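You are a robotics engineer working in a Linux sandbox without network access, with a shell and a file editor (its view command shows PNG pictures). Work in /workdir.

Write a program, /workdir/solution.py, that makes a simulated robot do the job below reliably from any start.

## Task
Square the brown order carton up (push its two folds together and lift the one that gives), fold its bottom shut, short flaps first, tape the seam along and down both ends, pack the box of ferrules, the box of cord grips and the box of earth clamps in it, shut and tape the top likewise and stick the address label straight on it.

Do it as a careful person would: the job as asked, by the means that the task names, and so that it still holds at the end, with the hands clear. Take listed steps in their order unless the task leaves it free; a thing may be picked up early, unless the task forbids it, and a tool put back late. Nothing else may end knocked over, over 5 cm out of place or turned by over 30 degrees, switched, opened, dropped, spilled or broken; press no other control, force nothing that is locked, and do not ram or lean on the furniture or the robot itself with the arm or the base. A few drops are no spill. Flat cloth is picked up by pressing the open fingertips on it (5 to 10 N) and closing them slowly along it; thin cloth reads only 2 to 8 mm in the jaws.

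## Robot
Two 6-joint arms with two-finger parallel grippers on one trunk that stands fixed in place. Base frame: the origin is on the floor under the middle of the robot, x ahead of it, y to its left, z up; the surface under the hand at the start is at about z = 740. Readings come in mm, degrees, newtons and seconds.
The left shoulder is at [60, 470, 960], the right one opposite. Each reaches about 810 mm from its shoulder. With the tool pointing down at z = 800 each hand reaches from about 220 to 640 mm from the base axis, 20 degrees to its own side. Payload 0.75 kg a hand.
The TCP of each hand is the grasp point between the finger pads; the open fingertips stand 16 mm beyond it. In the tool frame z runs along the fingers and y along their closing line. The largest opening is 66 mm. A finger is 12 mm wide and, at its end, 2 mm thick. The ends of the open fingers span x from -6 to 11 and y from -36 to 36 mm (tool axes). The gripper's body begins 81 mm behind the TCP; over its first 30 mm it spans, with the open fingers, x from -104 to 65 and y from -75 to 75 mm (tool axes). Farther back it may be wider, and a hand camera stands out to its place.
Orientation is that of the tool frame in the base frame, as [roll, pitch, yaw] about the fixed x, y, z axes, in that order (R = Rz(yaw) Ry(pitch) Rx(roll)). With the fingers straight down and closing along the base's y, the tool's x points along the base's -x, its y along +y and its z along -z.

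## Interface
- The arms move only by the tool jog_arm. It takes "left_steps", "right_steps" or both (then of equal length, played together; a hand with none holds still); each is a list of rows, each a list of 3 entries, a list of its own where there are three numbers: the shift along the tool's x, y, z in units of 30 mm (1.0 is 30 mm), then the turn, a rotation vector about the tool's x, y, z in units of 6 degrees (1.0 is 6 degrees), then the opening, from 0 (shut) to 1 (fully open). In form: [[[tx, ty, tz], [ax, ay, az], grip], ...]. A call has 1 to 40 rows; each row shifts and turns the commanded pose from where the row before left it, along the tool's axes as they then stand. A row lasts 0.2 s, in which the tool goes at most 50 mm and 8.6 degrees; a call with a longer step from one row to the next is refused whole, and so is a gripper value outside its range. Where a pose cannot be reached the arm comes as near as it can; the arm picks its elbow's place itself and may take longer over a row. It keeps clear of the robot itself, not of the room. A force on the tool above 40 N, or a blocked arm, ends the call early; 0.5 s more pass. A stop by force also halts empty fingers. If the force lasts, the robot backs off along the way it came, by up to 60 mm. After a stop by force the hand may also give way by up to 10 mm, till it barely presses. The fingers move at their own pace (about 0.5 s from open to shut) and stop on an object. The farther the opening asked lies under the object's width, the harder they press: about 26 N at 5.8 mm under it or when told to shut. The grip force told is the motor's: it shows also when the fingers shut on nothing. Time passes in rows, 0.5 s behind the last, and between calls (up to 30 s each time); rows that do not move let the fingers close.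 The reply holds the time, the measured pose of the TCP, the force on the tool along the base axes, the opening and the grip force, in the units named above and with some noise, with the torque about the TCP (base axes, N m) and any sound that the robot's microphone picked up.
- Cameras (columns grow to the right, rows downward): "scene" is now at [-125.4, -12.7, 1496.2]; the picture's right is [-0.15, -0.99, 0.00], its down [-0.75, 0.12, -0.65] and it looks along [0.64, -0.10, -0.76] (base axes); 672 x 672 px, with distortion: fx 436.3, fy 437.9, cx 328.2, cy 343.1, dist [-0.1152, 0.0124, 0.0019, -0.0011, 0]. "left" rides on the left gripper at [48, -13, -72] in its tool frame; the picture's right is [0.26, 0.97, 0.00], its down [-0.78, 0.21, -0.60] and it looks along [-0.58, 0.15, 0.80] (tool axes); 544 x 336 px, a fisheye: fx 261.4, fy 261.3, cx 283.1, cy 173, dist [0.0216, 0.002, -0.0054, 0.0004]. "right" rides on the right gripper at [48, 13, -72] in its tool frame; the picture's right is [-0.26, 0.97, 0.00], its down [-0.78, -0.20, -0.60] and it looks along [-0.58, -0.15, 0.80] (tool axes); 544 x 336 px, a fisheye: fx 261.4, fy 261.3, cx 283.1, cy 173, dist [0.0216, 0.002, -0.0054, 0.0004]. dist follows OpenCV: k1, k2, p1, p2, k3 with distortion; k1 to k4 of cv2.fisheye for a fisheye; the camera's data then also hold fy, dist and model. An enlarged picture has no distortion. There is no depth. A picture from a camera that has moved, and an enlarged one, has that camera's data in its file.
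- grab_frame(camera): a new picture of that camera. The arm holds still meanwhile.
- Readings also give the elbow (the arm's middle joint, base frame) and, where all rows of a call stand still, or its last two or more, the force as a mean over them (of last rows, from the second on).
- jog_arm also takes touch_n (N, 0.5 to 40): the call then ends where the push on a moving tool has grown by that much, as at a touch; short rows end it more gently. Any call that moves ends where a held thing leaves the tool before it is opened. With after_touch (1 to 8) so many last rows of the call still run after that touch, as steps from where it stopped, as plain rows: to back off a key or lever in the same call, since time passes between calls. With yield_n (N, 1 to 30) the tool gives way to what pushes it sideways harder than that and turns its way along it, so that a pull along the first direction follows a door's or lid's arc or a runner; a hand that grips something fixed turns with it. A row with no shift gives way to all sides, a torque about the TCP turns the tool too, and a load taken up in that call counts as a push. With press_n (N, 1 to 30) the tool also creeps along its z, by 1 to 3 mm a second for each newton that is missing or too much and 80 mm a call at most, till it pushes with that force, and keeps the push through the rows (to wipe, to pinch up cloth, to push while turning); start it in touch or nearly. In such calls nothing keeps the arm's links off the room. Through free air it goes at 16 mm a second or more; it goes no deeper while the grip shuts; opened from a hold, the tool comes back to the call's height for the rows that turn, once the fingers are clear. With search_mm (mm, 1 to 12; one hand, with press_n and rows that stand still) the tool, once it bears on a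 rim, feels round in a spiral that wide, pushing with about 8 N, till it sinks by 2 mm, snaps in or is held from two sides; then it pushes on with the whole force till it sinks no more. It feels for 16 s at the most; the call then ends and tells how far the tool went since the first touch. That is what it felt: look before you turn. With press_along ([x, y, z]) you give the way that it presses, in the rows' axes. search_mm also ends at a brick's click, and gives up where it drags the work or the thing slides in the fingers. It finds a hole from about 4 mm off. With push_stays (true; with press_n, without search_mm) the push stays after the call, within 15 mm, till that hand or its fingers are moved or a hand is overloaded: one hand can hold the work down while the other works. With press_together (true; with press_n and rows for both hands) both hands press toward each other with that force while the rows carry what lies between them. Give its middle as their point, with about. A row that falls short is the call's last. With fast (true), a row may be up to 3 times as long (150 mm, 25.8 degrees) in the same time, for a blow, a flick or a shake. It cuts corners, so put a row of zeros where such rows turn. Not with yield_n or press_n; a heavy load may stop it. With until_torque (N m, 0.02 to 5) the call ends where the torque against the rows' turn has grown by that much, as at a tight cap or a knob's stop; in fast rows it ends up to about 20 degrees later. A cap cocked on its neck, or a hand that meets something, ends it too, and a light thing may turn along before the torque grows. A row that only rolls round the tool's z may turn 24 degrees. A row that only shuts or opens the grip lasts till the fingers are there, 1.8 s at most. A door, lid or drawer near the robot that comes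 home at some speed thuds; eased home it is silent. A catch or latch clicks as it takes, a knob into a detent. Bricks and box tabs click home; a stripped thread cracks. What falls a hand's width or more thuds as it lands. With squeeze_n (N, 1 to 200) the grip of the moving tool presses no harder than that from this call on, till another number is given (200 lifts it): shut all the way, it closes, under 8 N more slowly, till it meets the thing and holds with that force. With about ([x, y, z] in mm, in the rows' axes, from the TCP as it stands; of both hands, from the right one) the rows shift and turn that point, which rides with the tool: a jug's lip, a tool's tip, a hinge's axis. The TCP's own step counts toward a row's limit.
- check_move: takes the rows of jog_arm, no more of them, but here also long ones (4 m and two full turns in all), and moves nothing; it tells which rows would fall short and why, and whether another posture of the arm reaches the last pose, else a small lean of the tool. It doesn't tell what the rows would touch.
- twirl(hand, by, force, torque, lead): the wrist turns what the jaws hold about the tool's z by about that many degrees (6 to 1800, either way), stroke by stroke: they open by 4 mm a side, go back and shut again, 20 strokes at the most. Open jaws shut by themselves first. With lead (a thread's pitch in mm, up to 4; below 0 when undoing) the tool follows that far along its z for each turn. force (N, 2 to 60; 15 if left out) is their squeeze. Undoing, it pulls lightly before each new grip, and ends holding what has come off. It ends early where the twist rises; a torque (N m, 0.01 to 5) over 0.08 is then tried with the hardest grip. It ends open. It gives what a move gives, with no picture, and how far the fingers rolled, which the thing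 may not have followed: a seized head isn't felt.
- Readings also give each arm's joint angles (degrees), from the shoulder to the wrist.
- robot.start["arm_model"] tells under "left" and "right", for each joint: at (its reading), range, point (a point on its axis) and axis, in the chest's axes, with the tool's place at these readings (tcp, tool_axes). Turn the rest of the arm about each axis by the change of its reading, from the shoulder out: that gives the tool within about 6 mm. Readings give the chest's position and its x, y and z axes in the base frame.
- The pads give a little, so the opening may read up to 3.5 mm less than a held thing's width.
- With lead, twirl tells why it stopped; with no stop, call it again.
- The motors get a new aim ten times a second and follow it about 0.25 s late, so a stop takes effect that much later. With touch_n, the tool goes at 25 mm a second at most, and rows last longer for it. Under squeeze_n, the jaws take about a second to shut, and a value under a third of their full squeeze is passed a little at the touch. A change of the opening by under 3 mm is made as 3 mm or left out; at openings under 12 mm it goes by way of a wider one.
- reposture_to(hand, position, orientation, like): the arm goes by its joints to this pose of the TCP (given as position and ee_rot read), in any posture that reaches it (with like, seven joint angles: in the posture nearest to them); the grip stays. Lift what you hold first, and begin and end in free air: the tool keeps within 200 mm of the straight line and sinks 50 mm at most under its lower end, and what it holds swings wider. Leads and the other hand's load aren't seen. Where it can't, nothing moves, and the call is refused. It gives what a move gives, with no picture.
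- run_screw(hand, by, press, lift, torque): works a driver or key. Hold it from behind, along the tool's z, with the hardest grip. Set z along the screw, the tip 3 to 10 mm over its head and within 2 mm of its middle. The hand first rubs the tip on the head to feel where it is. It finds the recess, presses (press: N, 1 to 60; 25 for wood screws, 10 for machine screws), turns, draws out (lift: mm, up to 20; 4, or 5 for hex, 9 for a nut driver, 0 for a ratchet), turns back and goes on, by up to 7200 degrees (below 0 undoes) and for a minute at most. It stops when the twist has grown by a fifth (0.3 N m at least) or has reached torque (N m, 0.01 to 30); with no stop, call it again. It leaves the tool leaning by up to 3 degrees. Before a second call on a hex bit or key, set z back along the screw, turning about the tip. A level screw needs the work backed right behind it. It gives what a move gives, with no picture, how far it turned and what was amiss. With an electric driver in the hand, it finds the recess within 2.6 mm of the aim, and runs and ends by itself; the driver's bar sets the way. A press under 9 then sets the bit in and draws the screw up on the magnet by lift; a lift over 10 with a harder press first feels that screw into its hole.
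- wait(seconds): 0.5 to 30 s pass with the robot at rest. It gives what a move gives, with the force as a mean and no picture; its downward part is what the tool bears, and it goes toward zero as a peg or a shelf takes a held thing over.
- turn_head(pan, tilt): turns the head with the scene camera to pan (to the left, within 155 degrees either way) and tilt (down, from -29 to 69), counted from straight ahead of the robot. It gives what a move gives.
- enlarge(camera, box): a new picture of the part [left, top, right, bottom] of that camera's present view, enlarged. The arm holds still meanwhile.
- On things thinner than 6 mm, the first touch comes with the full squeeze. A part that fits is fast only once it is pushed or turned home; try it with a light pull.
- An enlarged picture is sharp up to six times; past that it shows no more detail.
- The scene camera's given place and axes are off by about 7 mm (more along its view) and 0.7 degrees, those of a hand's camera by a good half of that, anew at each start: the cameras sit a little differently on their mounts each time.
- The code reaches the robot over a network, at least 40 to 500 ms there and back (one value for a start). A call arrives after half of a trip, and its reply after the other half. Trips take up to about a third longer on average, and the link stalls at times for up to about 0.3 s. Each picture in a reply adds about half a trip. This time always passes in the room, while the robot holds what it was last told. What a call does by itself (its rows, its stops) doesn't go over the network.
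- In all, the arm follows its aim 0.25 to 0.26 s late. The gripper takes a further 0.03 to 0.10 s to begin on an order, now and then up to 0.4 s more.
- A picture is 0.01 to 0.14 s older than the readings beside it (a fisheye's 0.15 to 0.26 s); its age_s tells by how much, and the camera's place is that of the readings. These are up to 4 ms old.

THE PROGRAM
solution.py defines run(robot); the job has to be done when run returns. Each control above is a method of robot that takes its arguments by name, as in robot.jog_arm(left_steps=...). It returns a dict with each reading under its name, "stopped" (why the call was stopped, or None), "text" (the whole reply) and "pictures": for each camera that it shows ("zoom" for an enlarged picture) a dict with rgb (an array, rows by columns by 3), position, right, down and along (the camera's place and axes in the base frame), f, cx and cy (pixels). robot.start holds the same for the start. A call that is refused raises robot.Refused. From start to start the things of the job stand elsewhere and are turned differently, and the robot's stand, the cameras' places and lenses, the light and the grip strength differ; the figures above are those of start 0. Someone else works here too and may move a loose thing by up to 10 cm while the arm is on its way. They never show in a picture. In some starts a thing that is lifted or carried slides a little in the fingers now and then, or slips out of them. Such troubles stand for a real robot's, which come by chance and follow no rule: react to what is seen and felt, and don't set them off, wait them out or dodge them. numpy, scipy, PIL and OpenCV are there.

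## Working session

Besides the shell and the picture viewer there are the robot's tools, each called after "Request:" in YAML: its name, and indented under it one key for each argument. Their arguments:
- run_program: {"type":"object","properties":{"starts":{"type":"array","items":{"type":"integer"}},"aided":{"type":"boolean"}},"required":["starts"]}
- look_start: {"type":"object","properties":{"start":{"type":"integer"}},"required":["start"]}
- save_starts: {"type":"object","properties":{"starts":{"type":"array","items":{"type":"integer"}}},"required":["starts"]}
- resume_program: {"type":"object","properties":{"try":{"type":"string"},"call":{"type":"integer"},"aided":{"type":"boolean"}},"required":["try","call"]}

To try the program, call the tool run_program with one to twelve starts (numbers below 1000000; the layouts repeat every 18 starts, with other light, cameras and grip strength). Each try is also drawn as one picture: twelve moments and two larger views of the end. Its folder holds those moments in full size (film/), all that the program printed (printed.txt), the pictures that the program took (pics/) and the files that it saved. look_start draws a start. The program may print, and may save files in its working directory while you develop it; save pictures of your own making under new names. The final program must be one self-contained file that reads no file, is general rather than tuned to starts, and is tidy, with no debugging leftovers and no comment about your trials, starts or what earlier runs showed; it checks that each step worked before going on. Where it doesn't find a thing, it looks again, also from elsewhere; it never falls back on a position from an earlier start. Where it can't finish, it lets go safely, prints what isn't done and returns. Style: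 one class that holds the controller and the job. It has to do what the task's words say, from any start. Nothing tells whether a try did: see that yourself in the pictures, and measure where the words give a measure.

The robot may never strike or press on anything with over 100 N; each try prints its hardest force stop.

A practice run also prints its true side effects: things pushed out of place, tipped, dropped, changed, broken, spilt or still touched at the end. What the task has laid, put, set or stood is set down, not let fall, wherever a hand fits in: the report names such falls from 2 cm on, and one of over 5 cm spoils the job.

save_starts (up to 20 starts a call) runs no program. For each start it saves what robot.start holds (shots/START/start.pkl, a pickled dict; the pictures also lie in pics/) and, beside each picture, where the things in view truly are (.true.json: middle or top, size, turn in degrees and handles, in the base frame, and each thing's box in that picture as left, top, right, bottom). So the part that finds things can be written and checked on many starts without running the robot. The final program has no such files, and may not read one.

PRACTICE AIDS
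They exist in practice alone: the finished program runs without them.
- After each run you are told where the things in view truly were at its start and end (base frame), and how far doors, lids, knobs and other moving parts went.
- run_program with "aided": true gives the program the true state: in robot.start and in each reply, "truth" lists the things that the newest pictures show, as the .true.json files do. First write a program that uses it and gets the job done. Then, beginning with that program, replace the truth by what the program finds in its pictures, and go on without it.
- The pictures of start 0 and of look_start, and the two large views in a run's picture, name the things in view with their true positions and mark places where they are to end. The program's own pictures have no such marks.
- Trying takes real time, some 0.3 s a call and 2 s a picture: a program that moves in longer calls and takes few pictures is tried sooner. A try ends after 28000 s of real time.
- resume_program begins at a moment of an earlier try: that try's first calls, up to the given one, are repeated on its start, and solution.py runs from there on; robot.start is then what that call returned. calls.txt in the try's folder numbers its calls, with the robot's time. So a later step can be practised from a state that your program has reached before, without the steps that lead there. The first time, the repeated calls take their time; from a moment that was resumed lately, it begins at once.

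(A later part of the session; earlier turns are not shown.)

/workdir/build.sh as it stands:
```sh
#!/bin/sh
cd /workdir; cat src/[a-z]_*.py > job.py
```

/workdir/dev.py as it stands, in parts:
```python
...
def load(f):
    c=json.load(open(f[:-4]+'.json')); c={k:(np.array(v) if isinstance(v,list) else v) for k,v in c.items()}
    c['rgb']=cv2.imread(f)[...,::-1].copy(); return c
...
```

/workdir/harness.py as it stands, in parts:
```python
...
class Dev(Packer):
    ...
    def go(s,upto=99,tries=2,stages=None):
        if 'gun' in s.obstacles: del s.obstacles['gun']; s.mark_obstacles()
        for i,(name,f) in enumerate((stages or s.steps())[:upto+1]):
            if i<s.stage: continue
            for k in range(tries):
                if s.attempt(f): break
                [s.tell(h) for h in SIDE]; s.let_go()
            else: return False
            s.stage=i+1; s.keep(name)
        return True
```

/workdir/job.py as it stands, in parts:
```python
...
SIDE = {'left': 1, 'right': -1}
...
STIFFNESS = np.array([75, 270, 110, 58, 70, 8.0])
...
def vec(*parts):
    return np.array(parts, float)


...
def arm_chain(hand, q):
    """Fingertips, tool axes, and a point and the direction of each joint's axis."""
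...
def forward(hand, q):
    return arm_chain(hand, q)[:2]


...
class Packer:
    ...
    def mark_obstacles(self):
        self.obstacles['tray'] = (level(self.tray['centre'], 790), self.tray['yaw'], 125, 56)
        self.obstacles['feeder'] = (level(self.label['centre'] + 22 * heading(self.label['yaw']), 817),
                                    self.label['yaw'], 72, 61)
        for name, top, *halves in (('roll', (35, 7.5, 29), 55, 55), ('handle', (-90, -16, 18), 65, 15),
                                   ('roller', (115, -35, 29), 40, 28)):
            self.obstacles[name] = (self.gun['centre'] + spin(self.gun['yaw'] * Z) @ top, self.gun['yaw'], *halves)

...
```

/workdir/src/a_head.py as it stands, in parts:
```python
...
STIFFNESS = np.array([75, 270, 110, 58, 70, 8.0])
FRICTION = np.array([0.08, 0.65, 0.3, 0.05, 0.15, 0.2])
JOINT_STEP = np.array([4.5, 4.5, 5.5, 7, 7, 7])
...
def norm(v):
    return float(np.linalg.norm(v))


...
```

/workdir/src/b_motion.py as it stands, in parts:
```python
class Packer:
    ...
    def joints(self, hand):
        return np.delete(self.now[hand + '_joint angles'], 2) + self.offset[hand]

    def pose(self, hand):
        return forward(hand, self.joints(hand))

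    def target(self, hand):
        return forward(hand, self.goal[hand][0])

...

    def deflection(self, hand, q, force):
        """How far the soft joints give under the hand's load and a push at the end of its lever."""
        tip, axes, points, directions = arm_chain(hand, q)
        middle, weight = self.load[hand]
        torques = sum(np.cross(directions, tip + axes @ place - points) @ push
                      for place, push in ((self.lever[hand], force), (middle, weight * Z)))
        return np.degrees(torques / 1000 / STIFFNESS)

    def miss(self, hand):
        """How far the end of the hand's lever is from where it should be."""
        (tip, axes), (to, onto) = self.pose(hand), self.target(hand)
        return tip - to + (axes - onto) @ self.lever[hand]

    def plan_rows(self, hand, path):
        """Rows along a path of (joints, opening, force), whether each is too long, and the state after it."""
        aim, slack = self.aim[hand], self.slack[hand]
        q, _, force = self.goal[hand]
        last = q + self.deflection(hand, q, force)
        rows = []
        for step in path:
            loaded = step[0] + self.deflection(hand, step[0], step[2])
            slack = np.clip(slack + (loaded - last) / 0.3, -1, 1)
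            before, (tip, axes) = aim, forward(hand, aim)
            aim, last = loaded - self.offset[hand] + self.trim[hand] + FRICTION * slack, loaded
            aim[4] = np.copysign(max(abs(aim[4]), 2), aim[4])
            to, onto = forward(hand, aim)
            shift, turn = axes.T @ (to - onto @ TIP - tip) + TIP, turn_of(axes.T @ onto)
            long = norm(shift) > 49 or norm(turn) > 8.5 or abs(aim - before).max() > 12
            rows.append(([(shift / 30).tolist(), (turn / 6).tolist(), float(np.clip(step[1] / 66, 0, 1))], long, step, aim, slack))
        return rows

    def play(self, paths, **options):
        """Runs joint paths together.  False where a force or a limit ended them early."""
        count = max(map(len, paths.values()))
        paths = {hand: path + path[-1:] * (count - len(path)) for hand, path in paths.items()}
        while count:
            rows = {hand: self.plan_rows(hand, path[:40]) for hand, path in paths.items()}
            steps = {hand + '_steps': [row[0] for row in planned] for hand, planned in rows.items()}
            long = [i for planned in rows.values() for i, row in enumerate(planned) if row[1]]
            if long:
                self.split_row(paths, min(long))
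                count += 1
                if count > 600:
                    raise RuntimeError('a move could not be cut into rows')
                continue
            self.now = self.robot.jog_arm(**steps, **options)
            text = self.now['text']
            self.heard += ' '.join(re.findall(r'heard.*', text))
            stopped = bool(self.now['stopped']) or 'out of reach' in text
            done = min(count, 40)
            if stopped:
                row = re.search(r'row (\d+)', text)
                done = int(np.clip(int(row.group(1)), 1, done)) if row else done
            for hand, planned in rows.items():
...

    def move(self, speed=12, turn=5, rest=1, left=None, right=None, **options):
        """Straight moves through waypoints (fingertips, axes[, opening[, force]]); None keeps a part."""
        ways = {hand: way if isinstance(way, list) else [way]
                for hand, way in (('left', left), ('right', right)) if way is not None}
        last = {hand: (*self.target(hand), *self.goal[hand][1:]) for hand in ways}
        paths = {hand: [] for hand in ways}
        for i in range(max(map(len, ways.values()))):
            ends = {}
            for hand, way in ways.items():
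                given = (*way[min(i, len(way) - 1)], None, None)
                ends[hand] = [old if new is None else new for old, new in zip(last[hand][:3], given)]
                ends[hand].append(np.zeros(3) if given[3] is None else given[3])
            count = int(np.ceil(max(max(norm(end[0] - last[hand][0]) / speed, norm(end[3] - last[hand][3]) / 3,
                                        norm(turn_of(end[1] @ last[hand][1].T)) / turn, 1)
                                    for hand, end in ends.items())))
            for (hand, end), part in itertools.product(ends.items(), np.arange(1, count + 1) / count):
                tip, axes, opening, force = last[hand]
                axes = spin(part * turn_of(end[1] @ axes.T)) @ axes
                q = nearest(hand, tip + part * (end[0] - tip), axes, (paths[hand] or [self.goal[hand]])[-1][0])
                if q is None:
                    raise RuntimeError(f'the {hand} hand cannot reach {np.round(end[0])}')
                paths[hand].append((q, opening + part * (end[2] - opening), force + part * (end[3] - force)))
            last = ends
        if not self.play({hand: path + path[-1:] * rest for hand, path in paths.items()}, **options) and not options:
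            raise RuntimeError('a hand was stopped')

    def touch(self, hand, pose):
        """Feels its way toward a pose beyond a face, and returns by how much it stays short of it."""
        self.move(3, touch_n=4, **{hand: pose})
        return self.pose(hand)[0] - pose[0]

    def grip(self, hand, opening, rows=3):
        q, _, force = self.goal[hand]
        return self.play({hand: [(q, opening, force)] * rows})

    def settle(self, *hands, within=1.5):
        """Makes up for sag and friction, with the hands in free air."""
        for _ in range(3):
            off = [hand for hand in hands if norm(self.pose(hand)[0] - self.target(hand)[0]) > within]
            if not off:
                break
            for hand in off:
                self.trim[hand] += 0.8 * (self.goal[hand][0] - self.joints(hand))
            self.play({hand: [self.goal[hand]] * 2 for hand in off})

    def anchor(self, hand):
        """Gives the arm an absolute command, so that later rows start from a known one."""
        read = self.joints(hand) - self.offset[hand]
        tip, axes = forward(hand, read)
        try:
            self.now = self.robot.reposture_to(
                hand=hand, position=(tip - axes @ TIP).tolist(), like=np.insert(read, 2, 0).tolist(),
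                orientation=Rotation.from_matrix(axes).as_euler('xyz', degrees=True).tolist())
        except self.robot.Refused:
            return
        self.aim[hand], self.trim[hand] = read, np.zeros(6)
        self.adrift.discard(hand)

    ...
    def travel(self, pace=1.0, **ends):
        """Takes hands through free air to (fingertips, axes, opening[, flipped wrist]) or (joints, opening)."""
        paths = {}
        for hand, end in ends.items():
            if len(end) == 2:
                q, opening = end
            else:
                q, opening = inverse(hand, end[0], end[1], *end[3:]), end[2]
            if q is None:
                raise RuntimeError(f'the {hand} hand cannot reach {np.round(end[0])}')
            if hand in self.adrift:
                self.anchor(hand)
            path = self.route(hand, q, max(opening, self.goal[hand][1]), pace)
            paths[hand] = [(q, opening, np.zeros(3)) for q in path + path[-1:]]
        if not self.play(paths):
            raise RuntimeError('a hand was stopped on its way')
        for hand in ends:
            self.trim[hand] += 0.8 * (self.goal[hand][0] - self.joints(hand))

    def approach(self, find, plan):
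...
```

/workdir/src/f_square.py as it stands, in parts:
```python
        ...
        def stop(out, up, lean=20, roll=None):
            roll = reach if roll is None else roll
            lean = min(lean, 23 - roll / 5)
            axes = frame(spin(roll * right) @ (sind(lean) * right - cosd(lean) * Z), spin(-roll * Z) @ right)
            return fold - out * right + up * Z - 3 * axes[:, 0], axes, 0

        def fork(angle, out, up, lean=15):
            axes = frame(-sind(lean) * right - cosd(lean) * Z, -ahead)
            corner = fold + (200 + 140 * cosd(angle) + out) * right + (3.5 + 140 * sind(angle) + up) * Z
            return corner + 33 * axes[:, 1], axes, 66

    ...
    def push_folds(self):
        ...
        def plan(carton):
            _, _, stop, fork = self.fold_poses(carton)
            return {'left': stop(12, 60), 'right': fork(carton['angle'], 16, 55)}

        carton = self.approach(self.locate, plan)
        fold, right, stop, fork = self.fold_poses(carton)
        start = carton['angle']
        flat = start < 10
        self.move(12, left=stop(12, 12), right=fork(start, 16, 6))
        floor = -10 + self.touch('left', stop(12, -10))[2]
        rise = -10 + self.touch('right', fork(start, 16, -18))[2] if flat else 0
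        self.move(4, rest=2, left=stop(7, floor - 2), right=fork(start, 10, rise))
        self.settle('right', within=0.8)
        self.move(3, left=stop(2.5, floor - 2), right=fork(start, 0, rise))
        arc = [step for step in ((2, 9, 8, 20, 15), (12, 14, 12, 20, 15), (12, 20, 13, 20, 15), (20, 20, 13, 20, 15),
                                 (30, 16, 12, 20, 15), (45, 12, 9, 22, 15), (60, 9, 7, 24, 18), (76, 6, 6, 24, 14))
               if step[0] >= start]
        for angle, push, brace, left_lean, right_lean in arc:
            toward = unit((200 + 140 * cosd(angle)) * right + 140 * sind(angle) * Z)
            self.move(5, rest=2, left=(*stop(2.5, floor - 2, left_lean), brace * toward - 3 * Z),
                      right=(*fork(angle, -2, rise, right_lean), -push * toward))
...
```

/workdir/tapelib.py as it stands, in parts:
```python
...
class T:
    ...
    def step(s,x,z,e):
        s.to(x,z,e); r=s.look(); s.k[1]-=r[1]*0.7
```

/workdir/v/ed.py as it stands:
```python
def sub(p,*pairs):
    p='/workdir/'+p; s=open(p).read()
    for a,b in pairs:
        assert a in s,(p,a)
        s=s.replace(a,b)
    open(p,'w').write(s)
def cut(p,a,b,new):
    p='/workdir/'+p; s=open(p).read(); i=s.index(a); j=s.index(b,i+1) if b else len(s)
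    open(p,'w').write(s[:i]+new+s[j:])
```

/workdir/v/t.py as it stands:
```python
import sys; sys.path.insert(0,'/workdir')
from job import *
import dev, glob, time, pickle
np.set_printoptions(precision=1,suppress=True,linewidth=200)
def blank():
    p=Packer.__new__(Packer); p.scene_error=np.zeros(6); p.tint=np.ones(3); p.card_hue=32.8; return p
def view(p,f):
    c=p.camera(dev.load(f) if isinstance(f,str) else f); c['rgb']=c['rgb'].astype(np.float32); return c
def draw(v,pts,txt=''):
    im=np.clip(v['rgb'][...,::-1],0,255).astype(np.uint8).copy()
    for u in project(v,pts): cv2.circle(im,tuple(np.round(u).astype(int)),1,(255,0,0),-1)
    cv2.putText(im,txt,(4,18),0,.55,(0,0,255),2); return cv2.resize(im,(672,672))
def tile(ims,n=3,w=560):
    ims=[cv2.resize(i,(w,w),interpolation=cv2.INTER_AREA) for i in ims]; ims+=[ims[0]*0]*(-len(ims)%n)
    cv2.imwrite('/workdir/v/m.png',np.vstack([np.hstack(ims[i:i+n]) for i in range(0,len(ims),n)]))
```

Request:
run_program:
  starts: [3,4,10,13]
  aided: true

```text
start 3: the program ran to its end; ended at 287 s after 123 calls; force stops 0; side effects: none; picture: runs/084_start3/film.png
truly, at the start (base frame, mm): brown order carton middle [385.0, -100.0, 742.0], turned -75.0 degrees; box of ferrules middle [299.0, 115.0, 765.0], turned -87.0 degrees; brown order carton inside top [337.0, -113.0, 813.0], turned -75.0 degrees; box of cord grips middle [391.0, 115.0, 766.0], turned -94.0 degrees; box of earth clamps middle [483.0, 115.0, 764.0], turned -88.0 degrees; address label middle [470.0, 266.0, 815.0], turned -87.0 degrees; order tray middle [391.0, 115.0, 745.0], turned -90.0 degrees; brown order carton left bottom flap middle [293.0, -93.0, 748.0], turned to 0.0 degrees (shut 90.0, open 0.0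); brown order carton front bottom flap middle [297.0, -124.0, 742.0], turned to 0.0 degrees (shut 90.0, open 0.0); brown order carton left wall middle [377.0, -71.0, 748.0], turned to 2.0 degrees (shut 90.0, open 0.0); label feeder middle [503.0, 268.0, 777.0], turned -87.0 degrees; brown order carton left top flap middle [462.0, -48.0, 748.0], turned to 0.0 degrees (shut 90.0, open 0.0); brown order carton back bottom flap middle [333.0, -259.0, 751.0], turned to 0.0 degrees (shut 90.0, open 0.0); brown order carton front top flap middle [473.0, -76.0, 742.0], turned to 0.0 degrees (shut 90.0, open 0.0); brown order carton back wall middle [421.0, -235.0, 751.0], turned to 178.0 degrees (shut 90.0, open 0.0); brown order carton back top flap middle [510.0, -211.0, 751.0], turned to 0.0 degrees (shut 90.0, open 0.0)
truly, at the end (base frame, mm): brown order carton middle [385.0, -100.0, 742.0], turned -75.0 degrees; box of ferrules middle [299.0, 115.0, 765.0], turned -87.0 degrees; brown order carton inside top [337.0, -113.0, 813.0], turned -75.0 degrees; box of cord grips middle [391.0, 115.0, 766.0], turned -94.0 degrees; box of earth clamps middle [483.0, 115.0, 764.0], turned -88.0 degrees; address label middle [470.0, 266.0, 815.0], turned -87.0 degrees; green tape gun middle [511.0, -467.0, 769.0], turned 3.0 degrees; brown order carton back bottom flap middle [333.0, -259.0, 751.0], turned to 0.0 degrees (shut 90.0, open 0.0); orange work t-shirt middle [573.0, 519.0, 780.0], its own corners (two of the hem, then the upper outer ends) [[451.0, 522.0, 742.0], [582.0, 531.0, 742.0], [475.0, 406.0, 749.0], [488.0, 583.0, 741.0]], the middle of its top edge [688.0, 493.0, 745.0], 14% lying open; label feeder middle [503.0, 268.0, 777.0], turned -87.0 degrees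; brown order carton back wall middle [421.0, -235.0, 751.0], turned to 178.0 degrees (shut 90.0, open 0.0)
truly, parts that move: brown order carton left bottom flap turns from 90 (shut) to 0 (open) degrees: 0 at the start, 0 to 0 on the way, 0 at the end; brown order carton front bottom flap turns from 90 (shut) to 0 (open) degrees: 0 at the start, 0 to 0 on the way, 0 at the end; brown order carton left wall turns from 90 (shut) to 0 (open) degrees: 2 at the start, 2 to 2 on the way, 2 at the end; brown order carton left top flap turns from 90 (shut) to 0 (open) degrees: 0 at the start, 0 to 0 on the way, 0 at the end; brown order carton back bottom flap turns from 90 (shut) to 0 (open) degrees: 0 at the start, 0 to 0 on the way, 0 at the end; brown order carton front top flap turns from 90 (shut) to 0 (open) degrees: 0 at the start, 0 to 0 on the way, 0 at the end; brown order carton back wall turns from 90 (shut) to 0 (open) degrees: 178 at the start, 178 to 178 on the way, 178 at the end; brown order carton back top flap turns from 90 (shut) to 0 (open) degrees: 0 at the start, 0 to 0 on the way, 0 at the end

start 4: the program ran to its end; ended at 285 s after 123 calls; force stops 0; side effects: none; picture: runs/084_start4/film.png
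truly, at the start (base frame, mm): box of ferrules middle [399.0, 15.0, 765.0], turned -87.0 degrees; brown order carton inside top [464.0, -184.0, 813.0], turned -88.0 degrees; box of cord grips middle [491.0, 15.0, 766.0], turned -94.0 degrees; box of earth clamps middle [583.0, 15.0, 764.0], turned -88.0 degrees; address label middle [609.0, 164.0, 815.0], turned -86.0 degrees; brown order carton front bottom flap middle [422.0, -186.0, 742.0], turned to 0.0 degrees (shut 90.0, open 0.0); brown order carton left bottom flap middle [425.0, -155.0, 748.0], turned to 0.0 degrees (shut 90.0, open 0.0); brown order carton back bottom flap middle [426.0, -325.0, 751.0], turned to 0.0 degrees (shut 90.0, open 0.0); brown order carton left wall middle [512.0, -153.0, 748.0], turned to 2.0 degrees (shut 90.0, open 0.0); brown order carton back wall middle [517.0, -323.0, 751.0], turned to 178.0 degrees (shut 90.0, open 0.0); brown order carton left top flap middle [600.0, -151.0, 748.0], turned to 0.0 degrees (shut 90.0, open 0.0); brown order carton front top flap middle [605.0, -181.0, 742.0], turned to 0.0 degrees (shut 90.0, open 0.0); brown order carton back top flap middle [608.0, -320.0, 751.0], turned to 0.0 degrees (shut 90.0, open 0.0); order tray middle [491.0, 15.0, 745.0], turned -90.0 degrees; carton leaflet middle [787.0, -183.0, 873.0], turned -80.0 degrees; green tape gun middle [590.0, -551.0, 769.0], turned 3.0 degrees
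truly, at the end (base frame, mm): box of ferrules middle [399.0, 15.0, 765.0], turned -87.0 degrees; brown order carton inside top [464.0, -184.0, 813.0], turned -88.0 degrees; box of cord grips middle [491.0, 15.0, 766.0], turned -94.0 degrees; box of earth clamps middle [583.0, 15.0, 764.0], turned -88.0 degrees; address label middle [609.0, 164.0, 815.0], turned -86.0 degrees; brown order carton back bottom flap middle [426.0, -325.0, 751.0], turned to 0.0 degrees (shut 90.0, open 0.0); brown order carton back wall middle [517.0, -323.0, 751.0], turned to 178.0 degrees (shut 90.0, open 0.0); green tape gun middle [590.0, -551.0, 769.0], turned 3.0 degrees; brown order carton front bottom flap middle [422.0, -186.0, 742.0], turned to 0.0 degrees (shut 90.0, open 0.0)
truly, parts that move: brown order carton front bottom flap turns from 90 (shut) to 0 (open) degrees: 0 at the start, 0 to 0 on the way, 0 at the end; brown order carton left bottom flap turns from 90 (shut) to 0 (open) degrees: 0 at the start, 0 to 0 on the way, 0 at the end; brown order carton back bottom flap turns from 90 (shut) to 0 (open) degrees: 0 at the start, 0 to 0 on the way, 0 at the end; brown order carton left wall turns from 90 (shut) to 0 (open) degrees: 2 at the start, 2 to 2 on the way, 2 at the end; brown order carton back wall turns from 90 (shut) to 0 (open) degrees: 178 at the start, 178 to 178 on the way, 178 at the end; brown order carton left top flap turns from 90 (shut) to 0 (open) degrees: 0 at the start, 0 to 0 on the way, 0 at the end; brown order carton front top flap turns from 90 (shut) to 0 (open) degrees: 0 at the start, 0 to 0 on the way, 0 at the end; brown order carton back top flap turns from 90 (shut) to 0 (open) degrees: 0 at the start, 0 to 0 on the way, 0 at the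 end

start 10: the program ran to its end; ended at 273 s after 123 calls; force stops 0; side effects: none; picture: runs/084_start10/film.png
truly, at the start (base frame, mm): box of ferrules middle [359.0, 42.0, 765.0], turned -88.0 degrees; brown order carton inside top [331.0, -151.0, 813.0], turned -91.0 degrees; box of cord grips middle [451.0, 41.0, 766.0], turned -95.0 degrees; box of earth clamps middle [543.0, 40.0, 764.0], turned -89.0 degrees; address label middle [509.0, 208.0, 815.0], turned -97.0 degrees; brown order carton back wall middle [378.0, -292.0, 751.0], turned to 178.0 degrees (shut 90.0, open 0.0); brown order carton back top flap middle [469.0, -294.0, 751.0], turned to 0.0 degrees (shut 90.0, open 0.0); brown order carton back bottom flap middle [286.0, -290.0, 751.0], turned to 0.0 degrees (shut 90.0, open 0.0); brown order carton front top flap middle [472.0, -154.0, 742.0], turned to 0.0 degrees (shut 90.0, open 0.0); brown order carton left wall middle [382.0, -122.0, 748.0], turned to 2.0 degrees (shut 90.0, open 0.0); brown order carton left top flap middle [469.0, -124.0, 748.0], turned to 0.0 degrees (shut 90.0, open 0.0); brown order carton front bottom flap middle [290.0, -150.0, 742.0], turned to 0.0 degrees (shut 90.0, open 0.0); brown order carton left bottom flap middle [294.0, -120.0, 748.0], turned to 0.0 degrees (shut 90.0, open 0.0); green tape gun middle [486.0, -535.0, 769.0], turned -1.0 degrees; orange work t-shirt middle [573.0, 469.0, 780.0], its own corners (two of the hem, then the upper outer ends) [[451.0, 472.0, 742.0], [582.0, 481.0, 742.0], [475.0, 356.0, 749.0], [488.0, 533.0, 741.0]], the middle of its top edge [688.0, 443.0, 745.0], 14% lying open; carton leaflet middle [750.0, -195.0, 873.0], turned -96.0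 degrees
truly, at the end (base frame, mm): box of ferrules middle [359.0, 42.0, 765.0], turned -88.0 degrees; brown order carton inside top [331.0, -151.0, 813.0], turned -91.0 degrees; box of cord grips middle [451.0, 41.0, 766.0], turned -95.0 degrees; box of earth clamps middle [543.0, 40.0, 764.0], turned -89.0 degrees; address label middle [509.0, 208.0, 815.0], turned -97.0 degrees; brown order carton back bottom flap middle [286.0, -290.0, 751.0], turned to 0.0 degrees (shut 90.0, open 0.0); green tape gun middle [486.0, -535.0, 769.0], turned -1.0 degrees; brown order carton back wall middle [378.0, -292.0, 751.0], turned to 178.0 degrees (shut 90.0, open 0.0); orange work t-shirt middle [573.0, 469.0, 780.0], its own corners (two of the hem, then the upper outer ends) [[451.0, 472.0, 742.0], [582.0, 481.0, 742.0], [475.0, 356.0, 749.0], [488.0, 533.0, 741.0]], the middle of its top edge [688.0, 443.0, 745.0], 14% lying open; brown order carton back top flap middle [469.0, -294.0, 751.0], turned to 0.0 degrees (shut 90.0, open 0.0)
truly, parts that move: brown order carton back wall turns from 90 (shut) to 0 (open) degrees: 178 at the start, 178 to 178 on the way, 178 at the end; brown order carton back top flap turns from 90 (shut) to 0 (open) degrees: 0 at the start, 0 to 0 on the way, 0 at the end; brown order carton back bottom flap turns from 90 (shut) to 0 (open) degrees: 0 at the start, 0 to 0 on the way, 0 at the end; brown order carton front top flap turns from 90 (shut) to 0 (open) degrees: 0 at the start, 0 to 0 on the way, 0 at the end; brown order carton left wall turns from 90 (shut) to 0 (open) degrees: 2 at the start, 2 to 2 on the way, 2 at the end; brown order carton left top flap turns from 90 (shut) to 0 (open) degrees: 0 at the start, 0 to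 0 on the way, 0 at the end; brown order carton front bottom flap turns from 90 (shut) to 0 (open) degrees: 0 at the start, 0 to 0 on the way, 0 at the end; brown order carton left bottom flap turns from 90 (shut) to 0 (open) degrees: 0 at the start, 0 to 0 on the way, 0 at the end

start 13: the program ran to its end; ended at 295 s after 123 calls; force stops 0; side effects: none; picture: runs/084_start13/film.png
truly, at the start (base frame, mm): brown order carton middle [391.0, -241.0, 742.0], turned -111.0 degrees; box of ferrules middle [285.0, -22.0, 765.0], turned -88.0 degrees; brown order carton inside top [345.0, -223.0, 813.0], turned -111.0 degrees; box of cord grips middle [377.0, -23.0, 766.0], turned -95.0 degrees; box of earth clamps middle [469.0, -24.0, 764.0], turned -89.0 degrees; address label middle [437.0, 147.0, 815.0], turned -96.0 degrees; order tray middle [377.0, -23.0, 745.0], turned -91.0 degrees; label feeder middle [470.0, 143.0, 777.0], turned -96.0 degrees; brown order carton back wall middle [340.0, -372.0, 751.0], turned to 178.0 degrees (shut 90.0, open 0.0); brown order carton back bottom flap middle [255.0, -338.0, 751.0], turned to 0.0 degrees (shut 90.0, open 0.0); brown order carton back top flap middle [425.0, -405.0, 751.0], turned to 0.0 degrees (shut 90.0, open 0.0); brown order carton left bottom flap middle [321.0, -181.0, 748.0], turned to 0.0 degrees (shut 90.0, open 0.0); brown order carton left wall middle [402.0, -213.0, 748.0], turned to 2.0 degrees (shut 90.0, open 0.0); brown order carton front bottom flap middle [306.0, -208.0, 742.0], turned to 0.0 degrees (shut 90.0, open 0.0); brown order carton front top flap middle [476.0, -275.0, 742.0], turned to 0.0 degrees (shut 90.0, open 0.0); brown order carton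 left top flap middle [483.0, -245.0, 748.0], turned to 0.0 degrees (shut 90.0, open 0.0)
truly, at the end (base frame, mm): brown order carton middle [391.0, -241.0, 742.0], turned -111.0 degrees; box of ferrules middle [285.0, -22.0, 765.0], turned -88.0 degrees; brown order carton inside top [345.0, -223.0, 813.0], turned -111.0 degrees; box of cord grips middle [377.0, -23.0, 766.0], turned -95.0 degrees; box of earth clamps middle [469.0, -24.0, 764.0], turned -89.0 degrees; address label middle [437.0, 147.0, 815.0], turned -96.0 degrees; green tape gun middle [345.0, -597.0, 769.0], turned 10.0 degrees; brown order carton back wall middle [340.0, -372.0, 751.0], turned to 178.0 degrees (shut 90.0, open 0.0); brown order carton back top flap middle [425.0, -405.0, 751.0], turned to 0.0 degrees (shut 90.0, open 0.0); brown order carton back bottom flap middle [255.0, -338.0, 751.0], turned to 0.0 degrees (shut 90.0, open 0.0); orange work t-shirt middle [523.0, 369.0, 780.0], its own corners (two of the hem, then the upper outer ends) [[401.0, 372.0, 742.0], [532.0, 381.0, 742.0], [425.0, 256.0, 749.0], [438.0, 433.0, 741.0]], the middle of its top edge [638.0, 343.0, 745.0], 14% lying open; brown order carton front top flap middle [476.0, -275.0, 742.0], turned to 0.0 degrees (shut 90.0, open 0.0); brown order carton front bottom flap middle [306.0, -208.0, 742.0], turned to 0.0 degrees (shut 90.0, open 0.0); brown order carton left wall middle [402.0, -213.0, 748.0], turned to 2.0 degrees (shut 90.0, open 0.0); brown order carton left top flap middle [483.0, -245.0, 748.0], turned to 0.0 degrees (shut 90.0, open 0.0); brown order carton left bottom flap middle [321.0, -181.0, 748.0], turned to 0.0 degrees (shut 90.0, open 0.0)
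truly, parts that move: brown order carton back wall turns from 90 (shut) to 0 (open) degrees: 178 at the start, 178 to 178 on the way, 178 at the end; brown order carton back bottom flap turns from 90 (shut) to 0 (open) degrees: 0 at the start, 0 to 0 on the way, 0 at the end; brown order carton back top flap turns from 90 (shut) to 0 (open) degrees: 0 at the start, 0 to 0 on the way, 0 at the end; brown order carton left bottom flap turns from 90 (shut) to 0 (open) degrees: 0 at the start, 0 to 0 on the way, 0 at the end; brown order carton left wall turns from 90 (shut) to 0 (open) degrees: 2 at the start, 2 to 2 on the way, 2 at the end; brown order carton front bottom flap turns from 90 (shut) to 0 (open) degrees: 0 at the start, 0 to 0 on the way, 0 at the end; brown order carton front top flap turns from 90 (shut) to 0 (open) degrees: 0 at the start, 0 to 0 on the way, 0 at the end; brown order carton left top flap turns from 90 (shut) to 0 (open) degrees: 0 at the start, 0 to 0 on the way, 0 at the end
```

```bash
cd /workdir && cat > v/fr.py <<'E'
from t import *
np.set_printoptions(precision=2)
for n in (3,4,10,13):
    L=pickle.load(open(f'/workdir/runs/084_start{n}/fr.pkl','rb'))
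    for h in SIDE:
        for q in sorted({tuple(l[1]) for l in L}):
            R=[l for l in L if l[0]==h and tuple(l[1])==q and l[5]==0]
            if not R: continue
            e=np.array([l[3]-l[4] for l in R]); s=np.array([l[2] for l in R])
            creep=[l for l in L if l[0]==h and tuple(l[1])==q and l[5]==1][0]
            if n in(3,13) or q[0] in (40,20): print(n,h[0],vec(*q).astype(int),'sag',e.mean(0),'fr',(e*s).mean(0),'creep',abs(creep[4]-R[-1][4]).max().round(2))
L=pickle.load(open(f'/workdir/runs/084_start3/fr.pkl','rb'))
for h,q0 in (('left',40),('right',20)):
    R=[l for l in L if l[0]==h and l[1][0]==q0 and l[5]>=1]
    for l in R: print(l[5],(l[4]-R[0][4])*-l[2])
E
cd v; python3 fr.py
```

```text
3 l [  0 -22 110   0  92   0] sag [ 0.12 -0.6  -0.22 -0.07 -0.12  0.35] fr [0.02 0.35 0.43 0.12 0.23 0.2 ] creep 0.1
3 l [ 10  12 114  65  57  88] sag [ 0.1  -0.9  -0.48  0.05  0.03  0.3 ] fr [0.   0.55 0.38 0.3  0.37 0.05] creep 0.1
3 l [ 10  30  45  30  60 -30] sag [ 0.   -1.52 -0.2   0.15 -0.35 -0.03] fr [0.   0.62 0.25 0.1  0.3  0.03] creep 0.1
3 l [ 20 -10 125  20  60   0] sag [-0.02 -0.67 -0.15  0.05 -0.22  0.05] fr [0.27 0.48 0.4  0.1  0.17 0.25] creep 0.1
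3 l [30 15 95  0 70 30] sag [ 0.1  -1.12 -0.2  -0.25 -0.05  0.15] fr [0.1  0.67 0.3  0.15 0.15 0.  ] creep 0.1
3 l [ 40  36  60  10  95 103] sag [-0.05 -1.3  -0.35  0.03  0.03  0.15] fr [0.05 0.85 0.45 0.28 0.22 0.15] creep 0.1
3 l [  52   40   54  -46  100 -110] sag [-0.05 -1.1  -0.75 -0.35  0.27 -0.25] fr [0.05 0.85 0.5  0.2  0.23 0.2 ] creep 0.1
3 r [  0 -22 110   0  92   0] sag [ 0.13 -0.5  -0.35  0.08 -0.05  0.1 ] fr [0.12 0.3  0.45 0.17 0.2  0.  ] creep 0.2
3 r [ 10  12 114  65  57  88] sag [-0.08 -0.73 -0.5   0.2   0.22 -0.1 ] fr [0.17 0.73 0.45 0.3  0.12 0.05] creep 0.2
3 r [ 10  30  45  30  60 -30] sag [ 0.05 -1.12 -0.82  0.07 -0.    0.2 ] fr [ 0.05  0.88  0.22 -0.03  0.2   0.25] creep 0.1
3 r [ 20 -10 125  20  60   0] sag [-0.03 -0.65 -0.32  0.17 -0.08 -0.12] fr [0.12 0.5  0.32 0.17 0.22 0.12] creep 0.1
3 r [30 15 95  0 70 30] sag [ 0.   -1.1  -0.15 -0.07 -0.12 -0.02] fr [0.1  0.65 0.4  0.17 0.12 0.13] creep 0.1
3 r [ 40  36  60  10  95 103] sag [-0.   -1.47 -0.12  0.1  -0.12  0.  ] fr [0.2  0.92 0.47 0.15 0.02 0.05] creep 0.1
3 r [  52   40   54  -46  100 -110] sag [-0.03 -1.42 -0.22 -0.22  0.03 -0.05] fr [0.08 0.92 0.28 0.17 0.22 0.05] creep 0.1
4 l [ 20 -10 125  20  60   0] sag [-0.02 -0.7  -0.3   0.07 -0.1  -0.07] fr [ 0.23  0.55  0.45  0.28  0.2  -0.03] creep 0.1
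4 l [ 40  36  60  10  95 103] sag [-0.08 -1.33 -0.45  0.15  0.05  0.  ] fr [0.13 0.83 0.25 0.15 0.3  0.05] creep 0.1
4 r [ 20 -10 125  20  60   0] sag [ 0.02 -0.77 -0.3   0.   -0.15 -0.05] fr [0.13 0.63 0.35 0.15 0.15 0.1 ] creep 0.1
4 r [ 40  36  60  10  95 103] sag [ 0.03 -1.3  -0.2   0.08 -0.08  0.02] fr [0.08 0.85 0.4  0.12 0.17 0.08] creep 0.1
10 l [ 20 -10 125  20  60   0] sag [-0.05 -0.65 -0.38  0.1  -0.07 -0.05] fr [0.   0.5  0.38 0.2  0.32 0.1 ] creep 0.1
10 l [ 40  36  60  10  95 103] sag [ 0.   -1.2  -0.47  0.    0.    0.05] fr [0.05 1.   0.38 0.15 0.2  0.3 ] creep 0.2
10 r [ 20 -10 125  20  60   0] sag [-0.03 -0.72 -0.3   0.12 -0.07 -0.12] fr [ 0.22  0.53  0.35  0.22  0.23 -0.02] creep 0.1
10 r [ 40  36  60  10  95 103] sag [-0.05 -1.3  -0.25  0.12  0.   -0.05] fr [0.   0.85 0.1  0.17 0.3  0.25] creep 0.1
13 l [  0 -22 110   0  92   0] sag [ 0.05 -0.6  -0.25  0.03 -0.25  0.  ] fr [0.2  0.35 0.45 0.17 0.25 0.15] creep 0.1
13 l [ 10  12 114  65  57  88] sag [-0.02 -0.85 -0.4   0.18  0.12 -0.03] fr [0.17 0.6  0.45 0.18 0.18 0.22] creep 0.1
13 l [ 10  30  45  30  60 -30] sag [ 0.02 -1.25 -0.62  0.2  -0.05 -0.1 ] fr [-0.02  0.95  0.57  0.15  0.1   0.1 ] creep 0.1
13 l [ 20 -10 125  20  60   0] sag [ 0.1  -0.65 -0.33  0.1  -0.15 -0.03] fr [0.15 0.55 0.48 0.2  0.15 0.12] creep 0.1
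13 l [30 15 95  0 70 30] sag [-0.02 -1.12 -0.35  0.    0.   -0.03] fr [0.08 0.62 0.5  0.   0.15 0.32] creep 0.2
13 l [ 40  36  60  10  95 103] sag [ 0.05 -1.25 -0.4   0.05  0.    0.  ] fr [0.   0.95 0.45 0.2  0.2  0.1 ] creep 0.1
13 l [  52   40   54  -46  100 -110] sag [ 0.   -1.1  -0.62 -0.35  0.15 -0.07] fr [0.1  0.95 0.28 0.2  0.3  0.07] creep 0.1
13 r [  0 -22 110   0  92   0] sag [-0.1  -0.58 -0.28  0.08 -0.18 -0.03] fr [0.1  0.37 0.32 0.23 0.27 0.02] creep 0.1
13 r [ 10  12 114  65  57  88] sag [-0.02 -0.83 -0.4   0.12  0.12  0.07] fr [0.17 0.62 0.45 0.08 0.12 0.07] creep 0.1
13 r [ 10  30  45  30  60 -30] sag [ 0.   -1.48 -0.33  0.25  0.05 -0.05] fr [0.05 0.73 0.28 0.15 0.   0.  ] creep 0.0
13 r [ 20 -10 125  20  60   0] sag [-0.05 -0.6  -0.35  0.12 -0.1  -0.15] fr [0.1  0.4  0.35 0.18 0.25 0.05] creep 0.1
13 r [30 15 95  0 70 30] sag [-0.02 -1.15 -0.27 -0.12  0.02 -0.08] fr [ 0.23  0.8   0.38  0.17  0.17 -0.03] creep 0.1
13 r [ 40  36  60  10  95 103] sag [ 0.03 -1.38 -0.05  0.05 -0.18  0.05] fr [0.08 0.68 0.25 0.2  0.28 0.15] creep 0.1
13 r [  52   40   54  -46  100 -110] sag [ 0.   -1.38 -0.2  -0.25  0.   -0.03] fr [0.05 0.83 0.25 0.25 0.25 0.03] creep 0.0
1 [ 0. -0.  0. -0.  0. -0.]
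2 [ 0.  -0.   0.  -0.  -0.2 -0.1]
3 [ 0.3 -0.   0.   0.1  0.2  0.3]
4 [ 0.5 -0.   0.2  0.3  0.2  0.3]
5 [ 0.8 -0.   0.3  0.6  0.5  0.7]
6 [ 1.1 -0.   0.7  1.   0.5  1. ]
7 [1.2 0.1 1.  1.  0.9 1.2]
8 [1.6 0.2 1.2 1.4 1.  1.5]
9 [1.8 0.3 1.3 1.5 1.6 1.7]
1 [ 0. -0.  0. -0.  0. -0.]
2 [ 0.  -0.   0.  -0.1  0.2 -0. ]
3 [ 0.2 -0.   0.   0.2  0.2 -0. ]
4 [ 0.4 -0.   0.2  0.4  0.5  0.2]
5 [0.8 0.4 0.6 0.7 0.6 0.6]
6 [1.1 0.7 0.8 1.  0.7 0.8]
7 [1.1 0.7 0.9 1.  1.3 1.6]
8 [1.5 1.1 1.2 1.4 1.3 1.4]
9 [1.7 1.2 1.3 1.6 1.9 1.5]
```

```bash
cd /workdir && cat > v/fr2.py <<'E'
from t import *
np.set_printoptions(precision=3)
D=[l for n in (3,4,10,13) for l in pickle.load(open(f'/workdir/runs/084_start{n}/fr.pkl','rb')) if l[5]==0]
CH=[arm_chain(l[0],l[1]) for l in D]
def model(v,l,ch):
    tip,ax,P,Dn=ch; t=np.zeros(6)
    for place,w,n in ((P[2],v[0],2),(P[3],v[1],3),(tip+ax@vec(v[3],0,v[4]),v[2],6)):
        t[:n]+=(np.cross(Dn,place-P)@(w*Z))[:n]
    g=np.degrees(t/1000/STIFFNESS)
    return g+l[2]*(v[5:11]+vec(0,v[11],v[12],v[13],v[13],0)*abs(g))
def res(v): return np.concatenate([model(v,l,c)-(l[3]-l[4]) for l,c in zip(D,CH)])
f=least_squares(res,[5,2,3,-10,-130,.1,.1,.2,.1,.1,.1,.5,.5,.3]); print(f.x); print(f.fun.reshape(-1,6).std(0), f.fun.reshape(-1,6).mean(0))
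E=np.array([forward(l[0],l[4])[0]-forward(l[0],l[3]-model(f.x,l,c))[0] for l,c in zip(D,CH)]); print(E.std(0),E.mean(0),abs(E).max(0))
for i in range(0,len(E),28): print(E[i:i+28].mean(0),E[i:i+28].std(0))
E
cd v; python3 fr2.py
```

```text
[  20.686    8.288   -5.328    6.006 -279.322    0.097    0.385    0.354    0.177    0.199    0.107    0.357    0.052   -0.054]
[0.111 0.288 0.258 0.136 0.191 0.194] [ 0.017  0.198 -0.081  0.017  0.007 -0.026]
[0.821 0.741 1.217] [ 0.346  0.059 -0.624] [2.956 2.312 3.822]
[ 0.465 -0.214 -0.54 ] [0.951 0.793 0.947]
[ 0.438  0.034 -0.523] [0.834 0.745 1.035]
[ 0.191 -0.458 -0.963] [0.92  0.676 1.1  ]
[ 0.305  0.42  -0.739] [0.799 0.706 1.473]
[ 0.033 -0.136 -0.547] [0.663 0.647 1.182]
[ 0.335  0.367 -0.735] [0.7   0.586 1.265]
[ 0.322  0.185 -0.539] [0.665 0.682 1.267]
[ 0.678  0.274 -0.405] [0.823 0.596 1.294]
```

```bash
cd /workdir && cat > v/fr3.py <<'E'
from t import *
np.set_printoptions(precision=3)
D=[l for n in (3,4,10,13) for l in pickle.load(open(f'/workdir/runs/084_start{n}/fr.pkl','rb')) if l[5]==0]
CH=[arm_chain(l[0],l[1]) for l in D]
def model(v,l,ch):
    tip,ax,P,Dn=ch; t=np.zeros(6)
    for place,w,n in ((P[2],v[0],2),(P[3],v[1],3),(tip+ax@vec(0,0,-130),v[2],6)):
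        t[:n]+=(np.cross(Dn,place-P)@(w*Z))[:n]
    g=np.degrees(t/1000/STIFFNESS); g[1]+=v[3]; g[2]+=v[4]
    return g+l[2]*(v[5:11]+vec(0,v[11],0,0,0,0)*abs(g))
def res(v): return np.concatenate([model(v,l,c)-(l[3]-l[4]) for l,c in zip(D,CH)])
def res2(v): return np.r_[.5*res(v),np.concatenate([forward(l[0],l[4])[0]-forward(l[0],l[3]-model(v,l,c))[0] for l,c in zip(D,CH)])/5]
for r in (res,res2):
  f=least_squares(r,[5,2,3,0,0,.1,.1,.2,.1,.1,.1,.5]); print(f.x); print(res(f.x).reshape(-1,6).std(0), res(f.x).reshape(-1,6).mean(0))
  E=np.array([forward(l[0],l[4])[0]-forward(l[0],l[3]-model(f.x,l,c))[0] for l,c in zip(D,CH)]); print(E.std(0),E.mean(0),abs(E).max(0))
E
cd v; python3 fr3.py
```

```text
[ 9.786 -0.575  3.612 -0.483  0.082  0.097  0.076  0.378  0.172  0.195  0.107  0.601]
[0.111 0.168 0.254 0.135 0.195 0.212] [ 0.017 -0.     0.     0.021  0.024 -0.01 ]
[0.702 0.702 0.998] [-0.109  0.059 -0.042] [2.748 2.221 4.538]
[ 9.146  0.27   4.672 -0.322  0.359  0.081  0.096  0.388  0.144  0.192  0.107  0.589]
[0.112 0.169 0.255 0.139 0.197 0.214] [ 0.017  0.012 -0.008  0.031  0.025 -0.009]
[0.696 0.689 0.888] [-0.087  0.059  0.063] [2.856 2.054 4.109]
```

```bash
cd /workdir && python3 - <<'E'
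import sys; sys.path.insert(0,'v')
from ed import *
sub('src/a_head.py',("FRICTION = np.array([0.08, 0.65, 0.3, 0.05, 0.15, 0.2])","SAG = np.array([0, -0.32, 0.36, 0, 0, 0])\nFRICTION = np.array([0.08, 0.09, 0.37, 0.14, 0.18, 0.11])\nDRAG = np.array([0, 0.58, 0, 0, 0, 0])"))
cut('src/b_motion.py','    def deflection','    def miss','''    def deflection(self, hand, q, force):
        """How far the soft joints give under the arm's weight, its load and a push at the end of its lever."""
        tip, axes, points, directions = arm_chain(hand, q)
        middle, weight = self.load[hand]
        torques = sum(np.cross(directions, tip + axes @ place - points) @ push
                      for place, push in ((self.lever[hand], force), (middle, weight * Z), (-130 * Z, 4.7 * Z)))
        torques[1] += np.cross(directions[1], points[2] - points[1]) @ Z * 9.5
        return SAG + np.degrees(torques / 1000 / STIFFNESS)

''')
sub('src/b_motion.py',("""            loaded = step[0] + self.deflection(hand, step[0], step[2])
            slack = np.clip(slack + (loaded - last) / 0.3, -1, 1)
""","""            give = self.deflection(hand, step[0], step[2])
            loaded = step[0] + give
            slack = np.clip(slack + (loaded - last) / 0.08, -1, 1)
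"""),("+ FRICTION * slack, loaded","+ (FRICTION + DRAG * abs(give)) * slack, loaded"),
("        if not self.play({hand: path + path[-1:] * rest for hand, path in paths.items()}, **options) and not options:\n","        if not self.play({hand: path + path[-1:] * rest for hand, path in paths.items()}):\n"),
("left=None, right=None, **options):","left=None, right=None):"),("def play(self, paths, **options):","def play(self, paths):"),("jog_arm(**steps, **options)","jog_arm(**steps)"),
("""                self.trim[hand] += 0.8 * (self.goal[hand][0] - self.joints(hand))
            self.play(""","""                error = self.goal[hand][0] - self.joints(hand)
                self.trim[hand] += 0.8 * error
                self.slack[hand] = np.where(abs(error) > 0.12, np.sign(error), self.slack[hand])
            self.play("""),
("""        for hand in ends:
            self.trim[hand] += 0.8 * (self.goal[hand][0] - self.joints(hand))
""","""        self.adrift.update(hand for hand in ends if norm(self.pose(hand)[0] - self.target(hand)[0]) > 7)
"""),
("""                self.anchor(hand)
""","""                self.anchor(hand)
            self.trim[hand] = np.zeros(6)
"""),("        self.aim[hand], self.trim[hand] = read, np.zeros(6)\n","        self.aim[hand] = read\n"),
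("Makes up for sag and friction, with the hands in free air.","Makes up for what is left of sag and friction, with the hands in free air."),
("within=1.5","within=1.8"))
cut('src/b_motion.py','    def touch','    def grip','''    def feel(self, hand, pose, way):
        """Presses lightly on a face that should be at a pose, and returns how much farther along a way it is."""
        for depth in (3, 6, 9, 12):
            self.move(3, rest=2, **{hand: (pose[0] + depth * way, pose[1])})
            if self.miss(hand) @ way < -2.2:
                break
        return (self.pose(hand)[0] - pose[0]) @ way

''')
cut('src/f_square.py',"        self.move(12, left=stop(12, 12)","        self.move(4, rest=2, left=stop(7","""        self.move(12, left=stop(12, 8), right=fork(start, 16, 0))
        floor = -self.feel('left', stop(12, 0), -Z)
        rise = -self.feel('right', fork(start, 16, -8), -Z) if flat else 0
""")
sub('src/f_square.py',("within=0.8","within=1.2"))
sub('harness.py',("        if 'gun' in s.obstacles: del s.obstacles['gun']; s.mark_obstacles()\n","        if 'gun' in s.obstacles: del s.obstacles['gun']; s.mark_obstacles(); s.trim={h:np.zeros(6) for h in SIDE}\n"))
E
./build.sh; cat > solution.py <<'E'
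import sys; sys.path.insert(0,'/workdir')
from harness import *
def run(robot):
    d=Dev(robot); d.verbose=('push_folds','stand'); d.go(tries=1)
E
```

```text
(no output)
```

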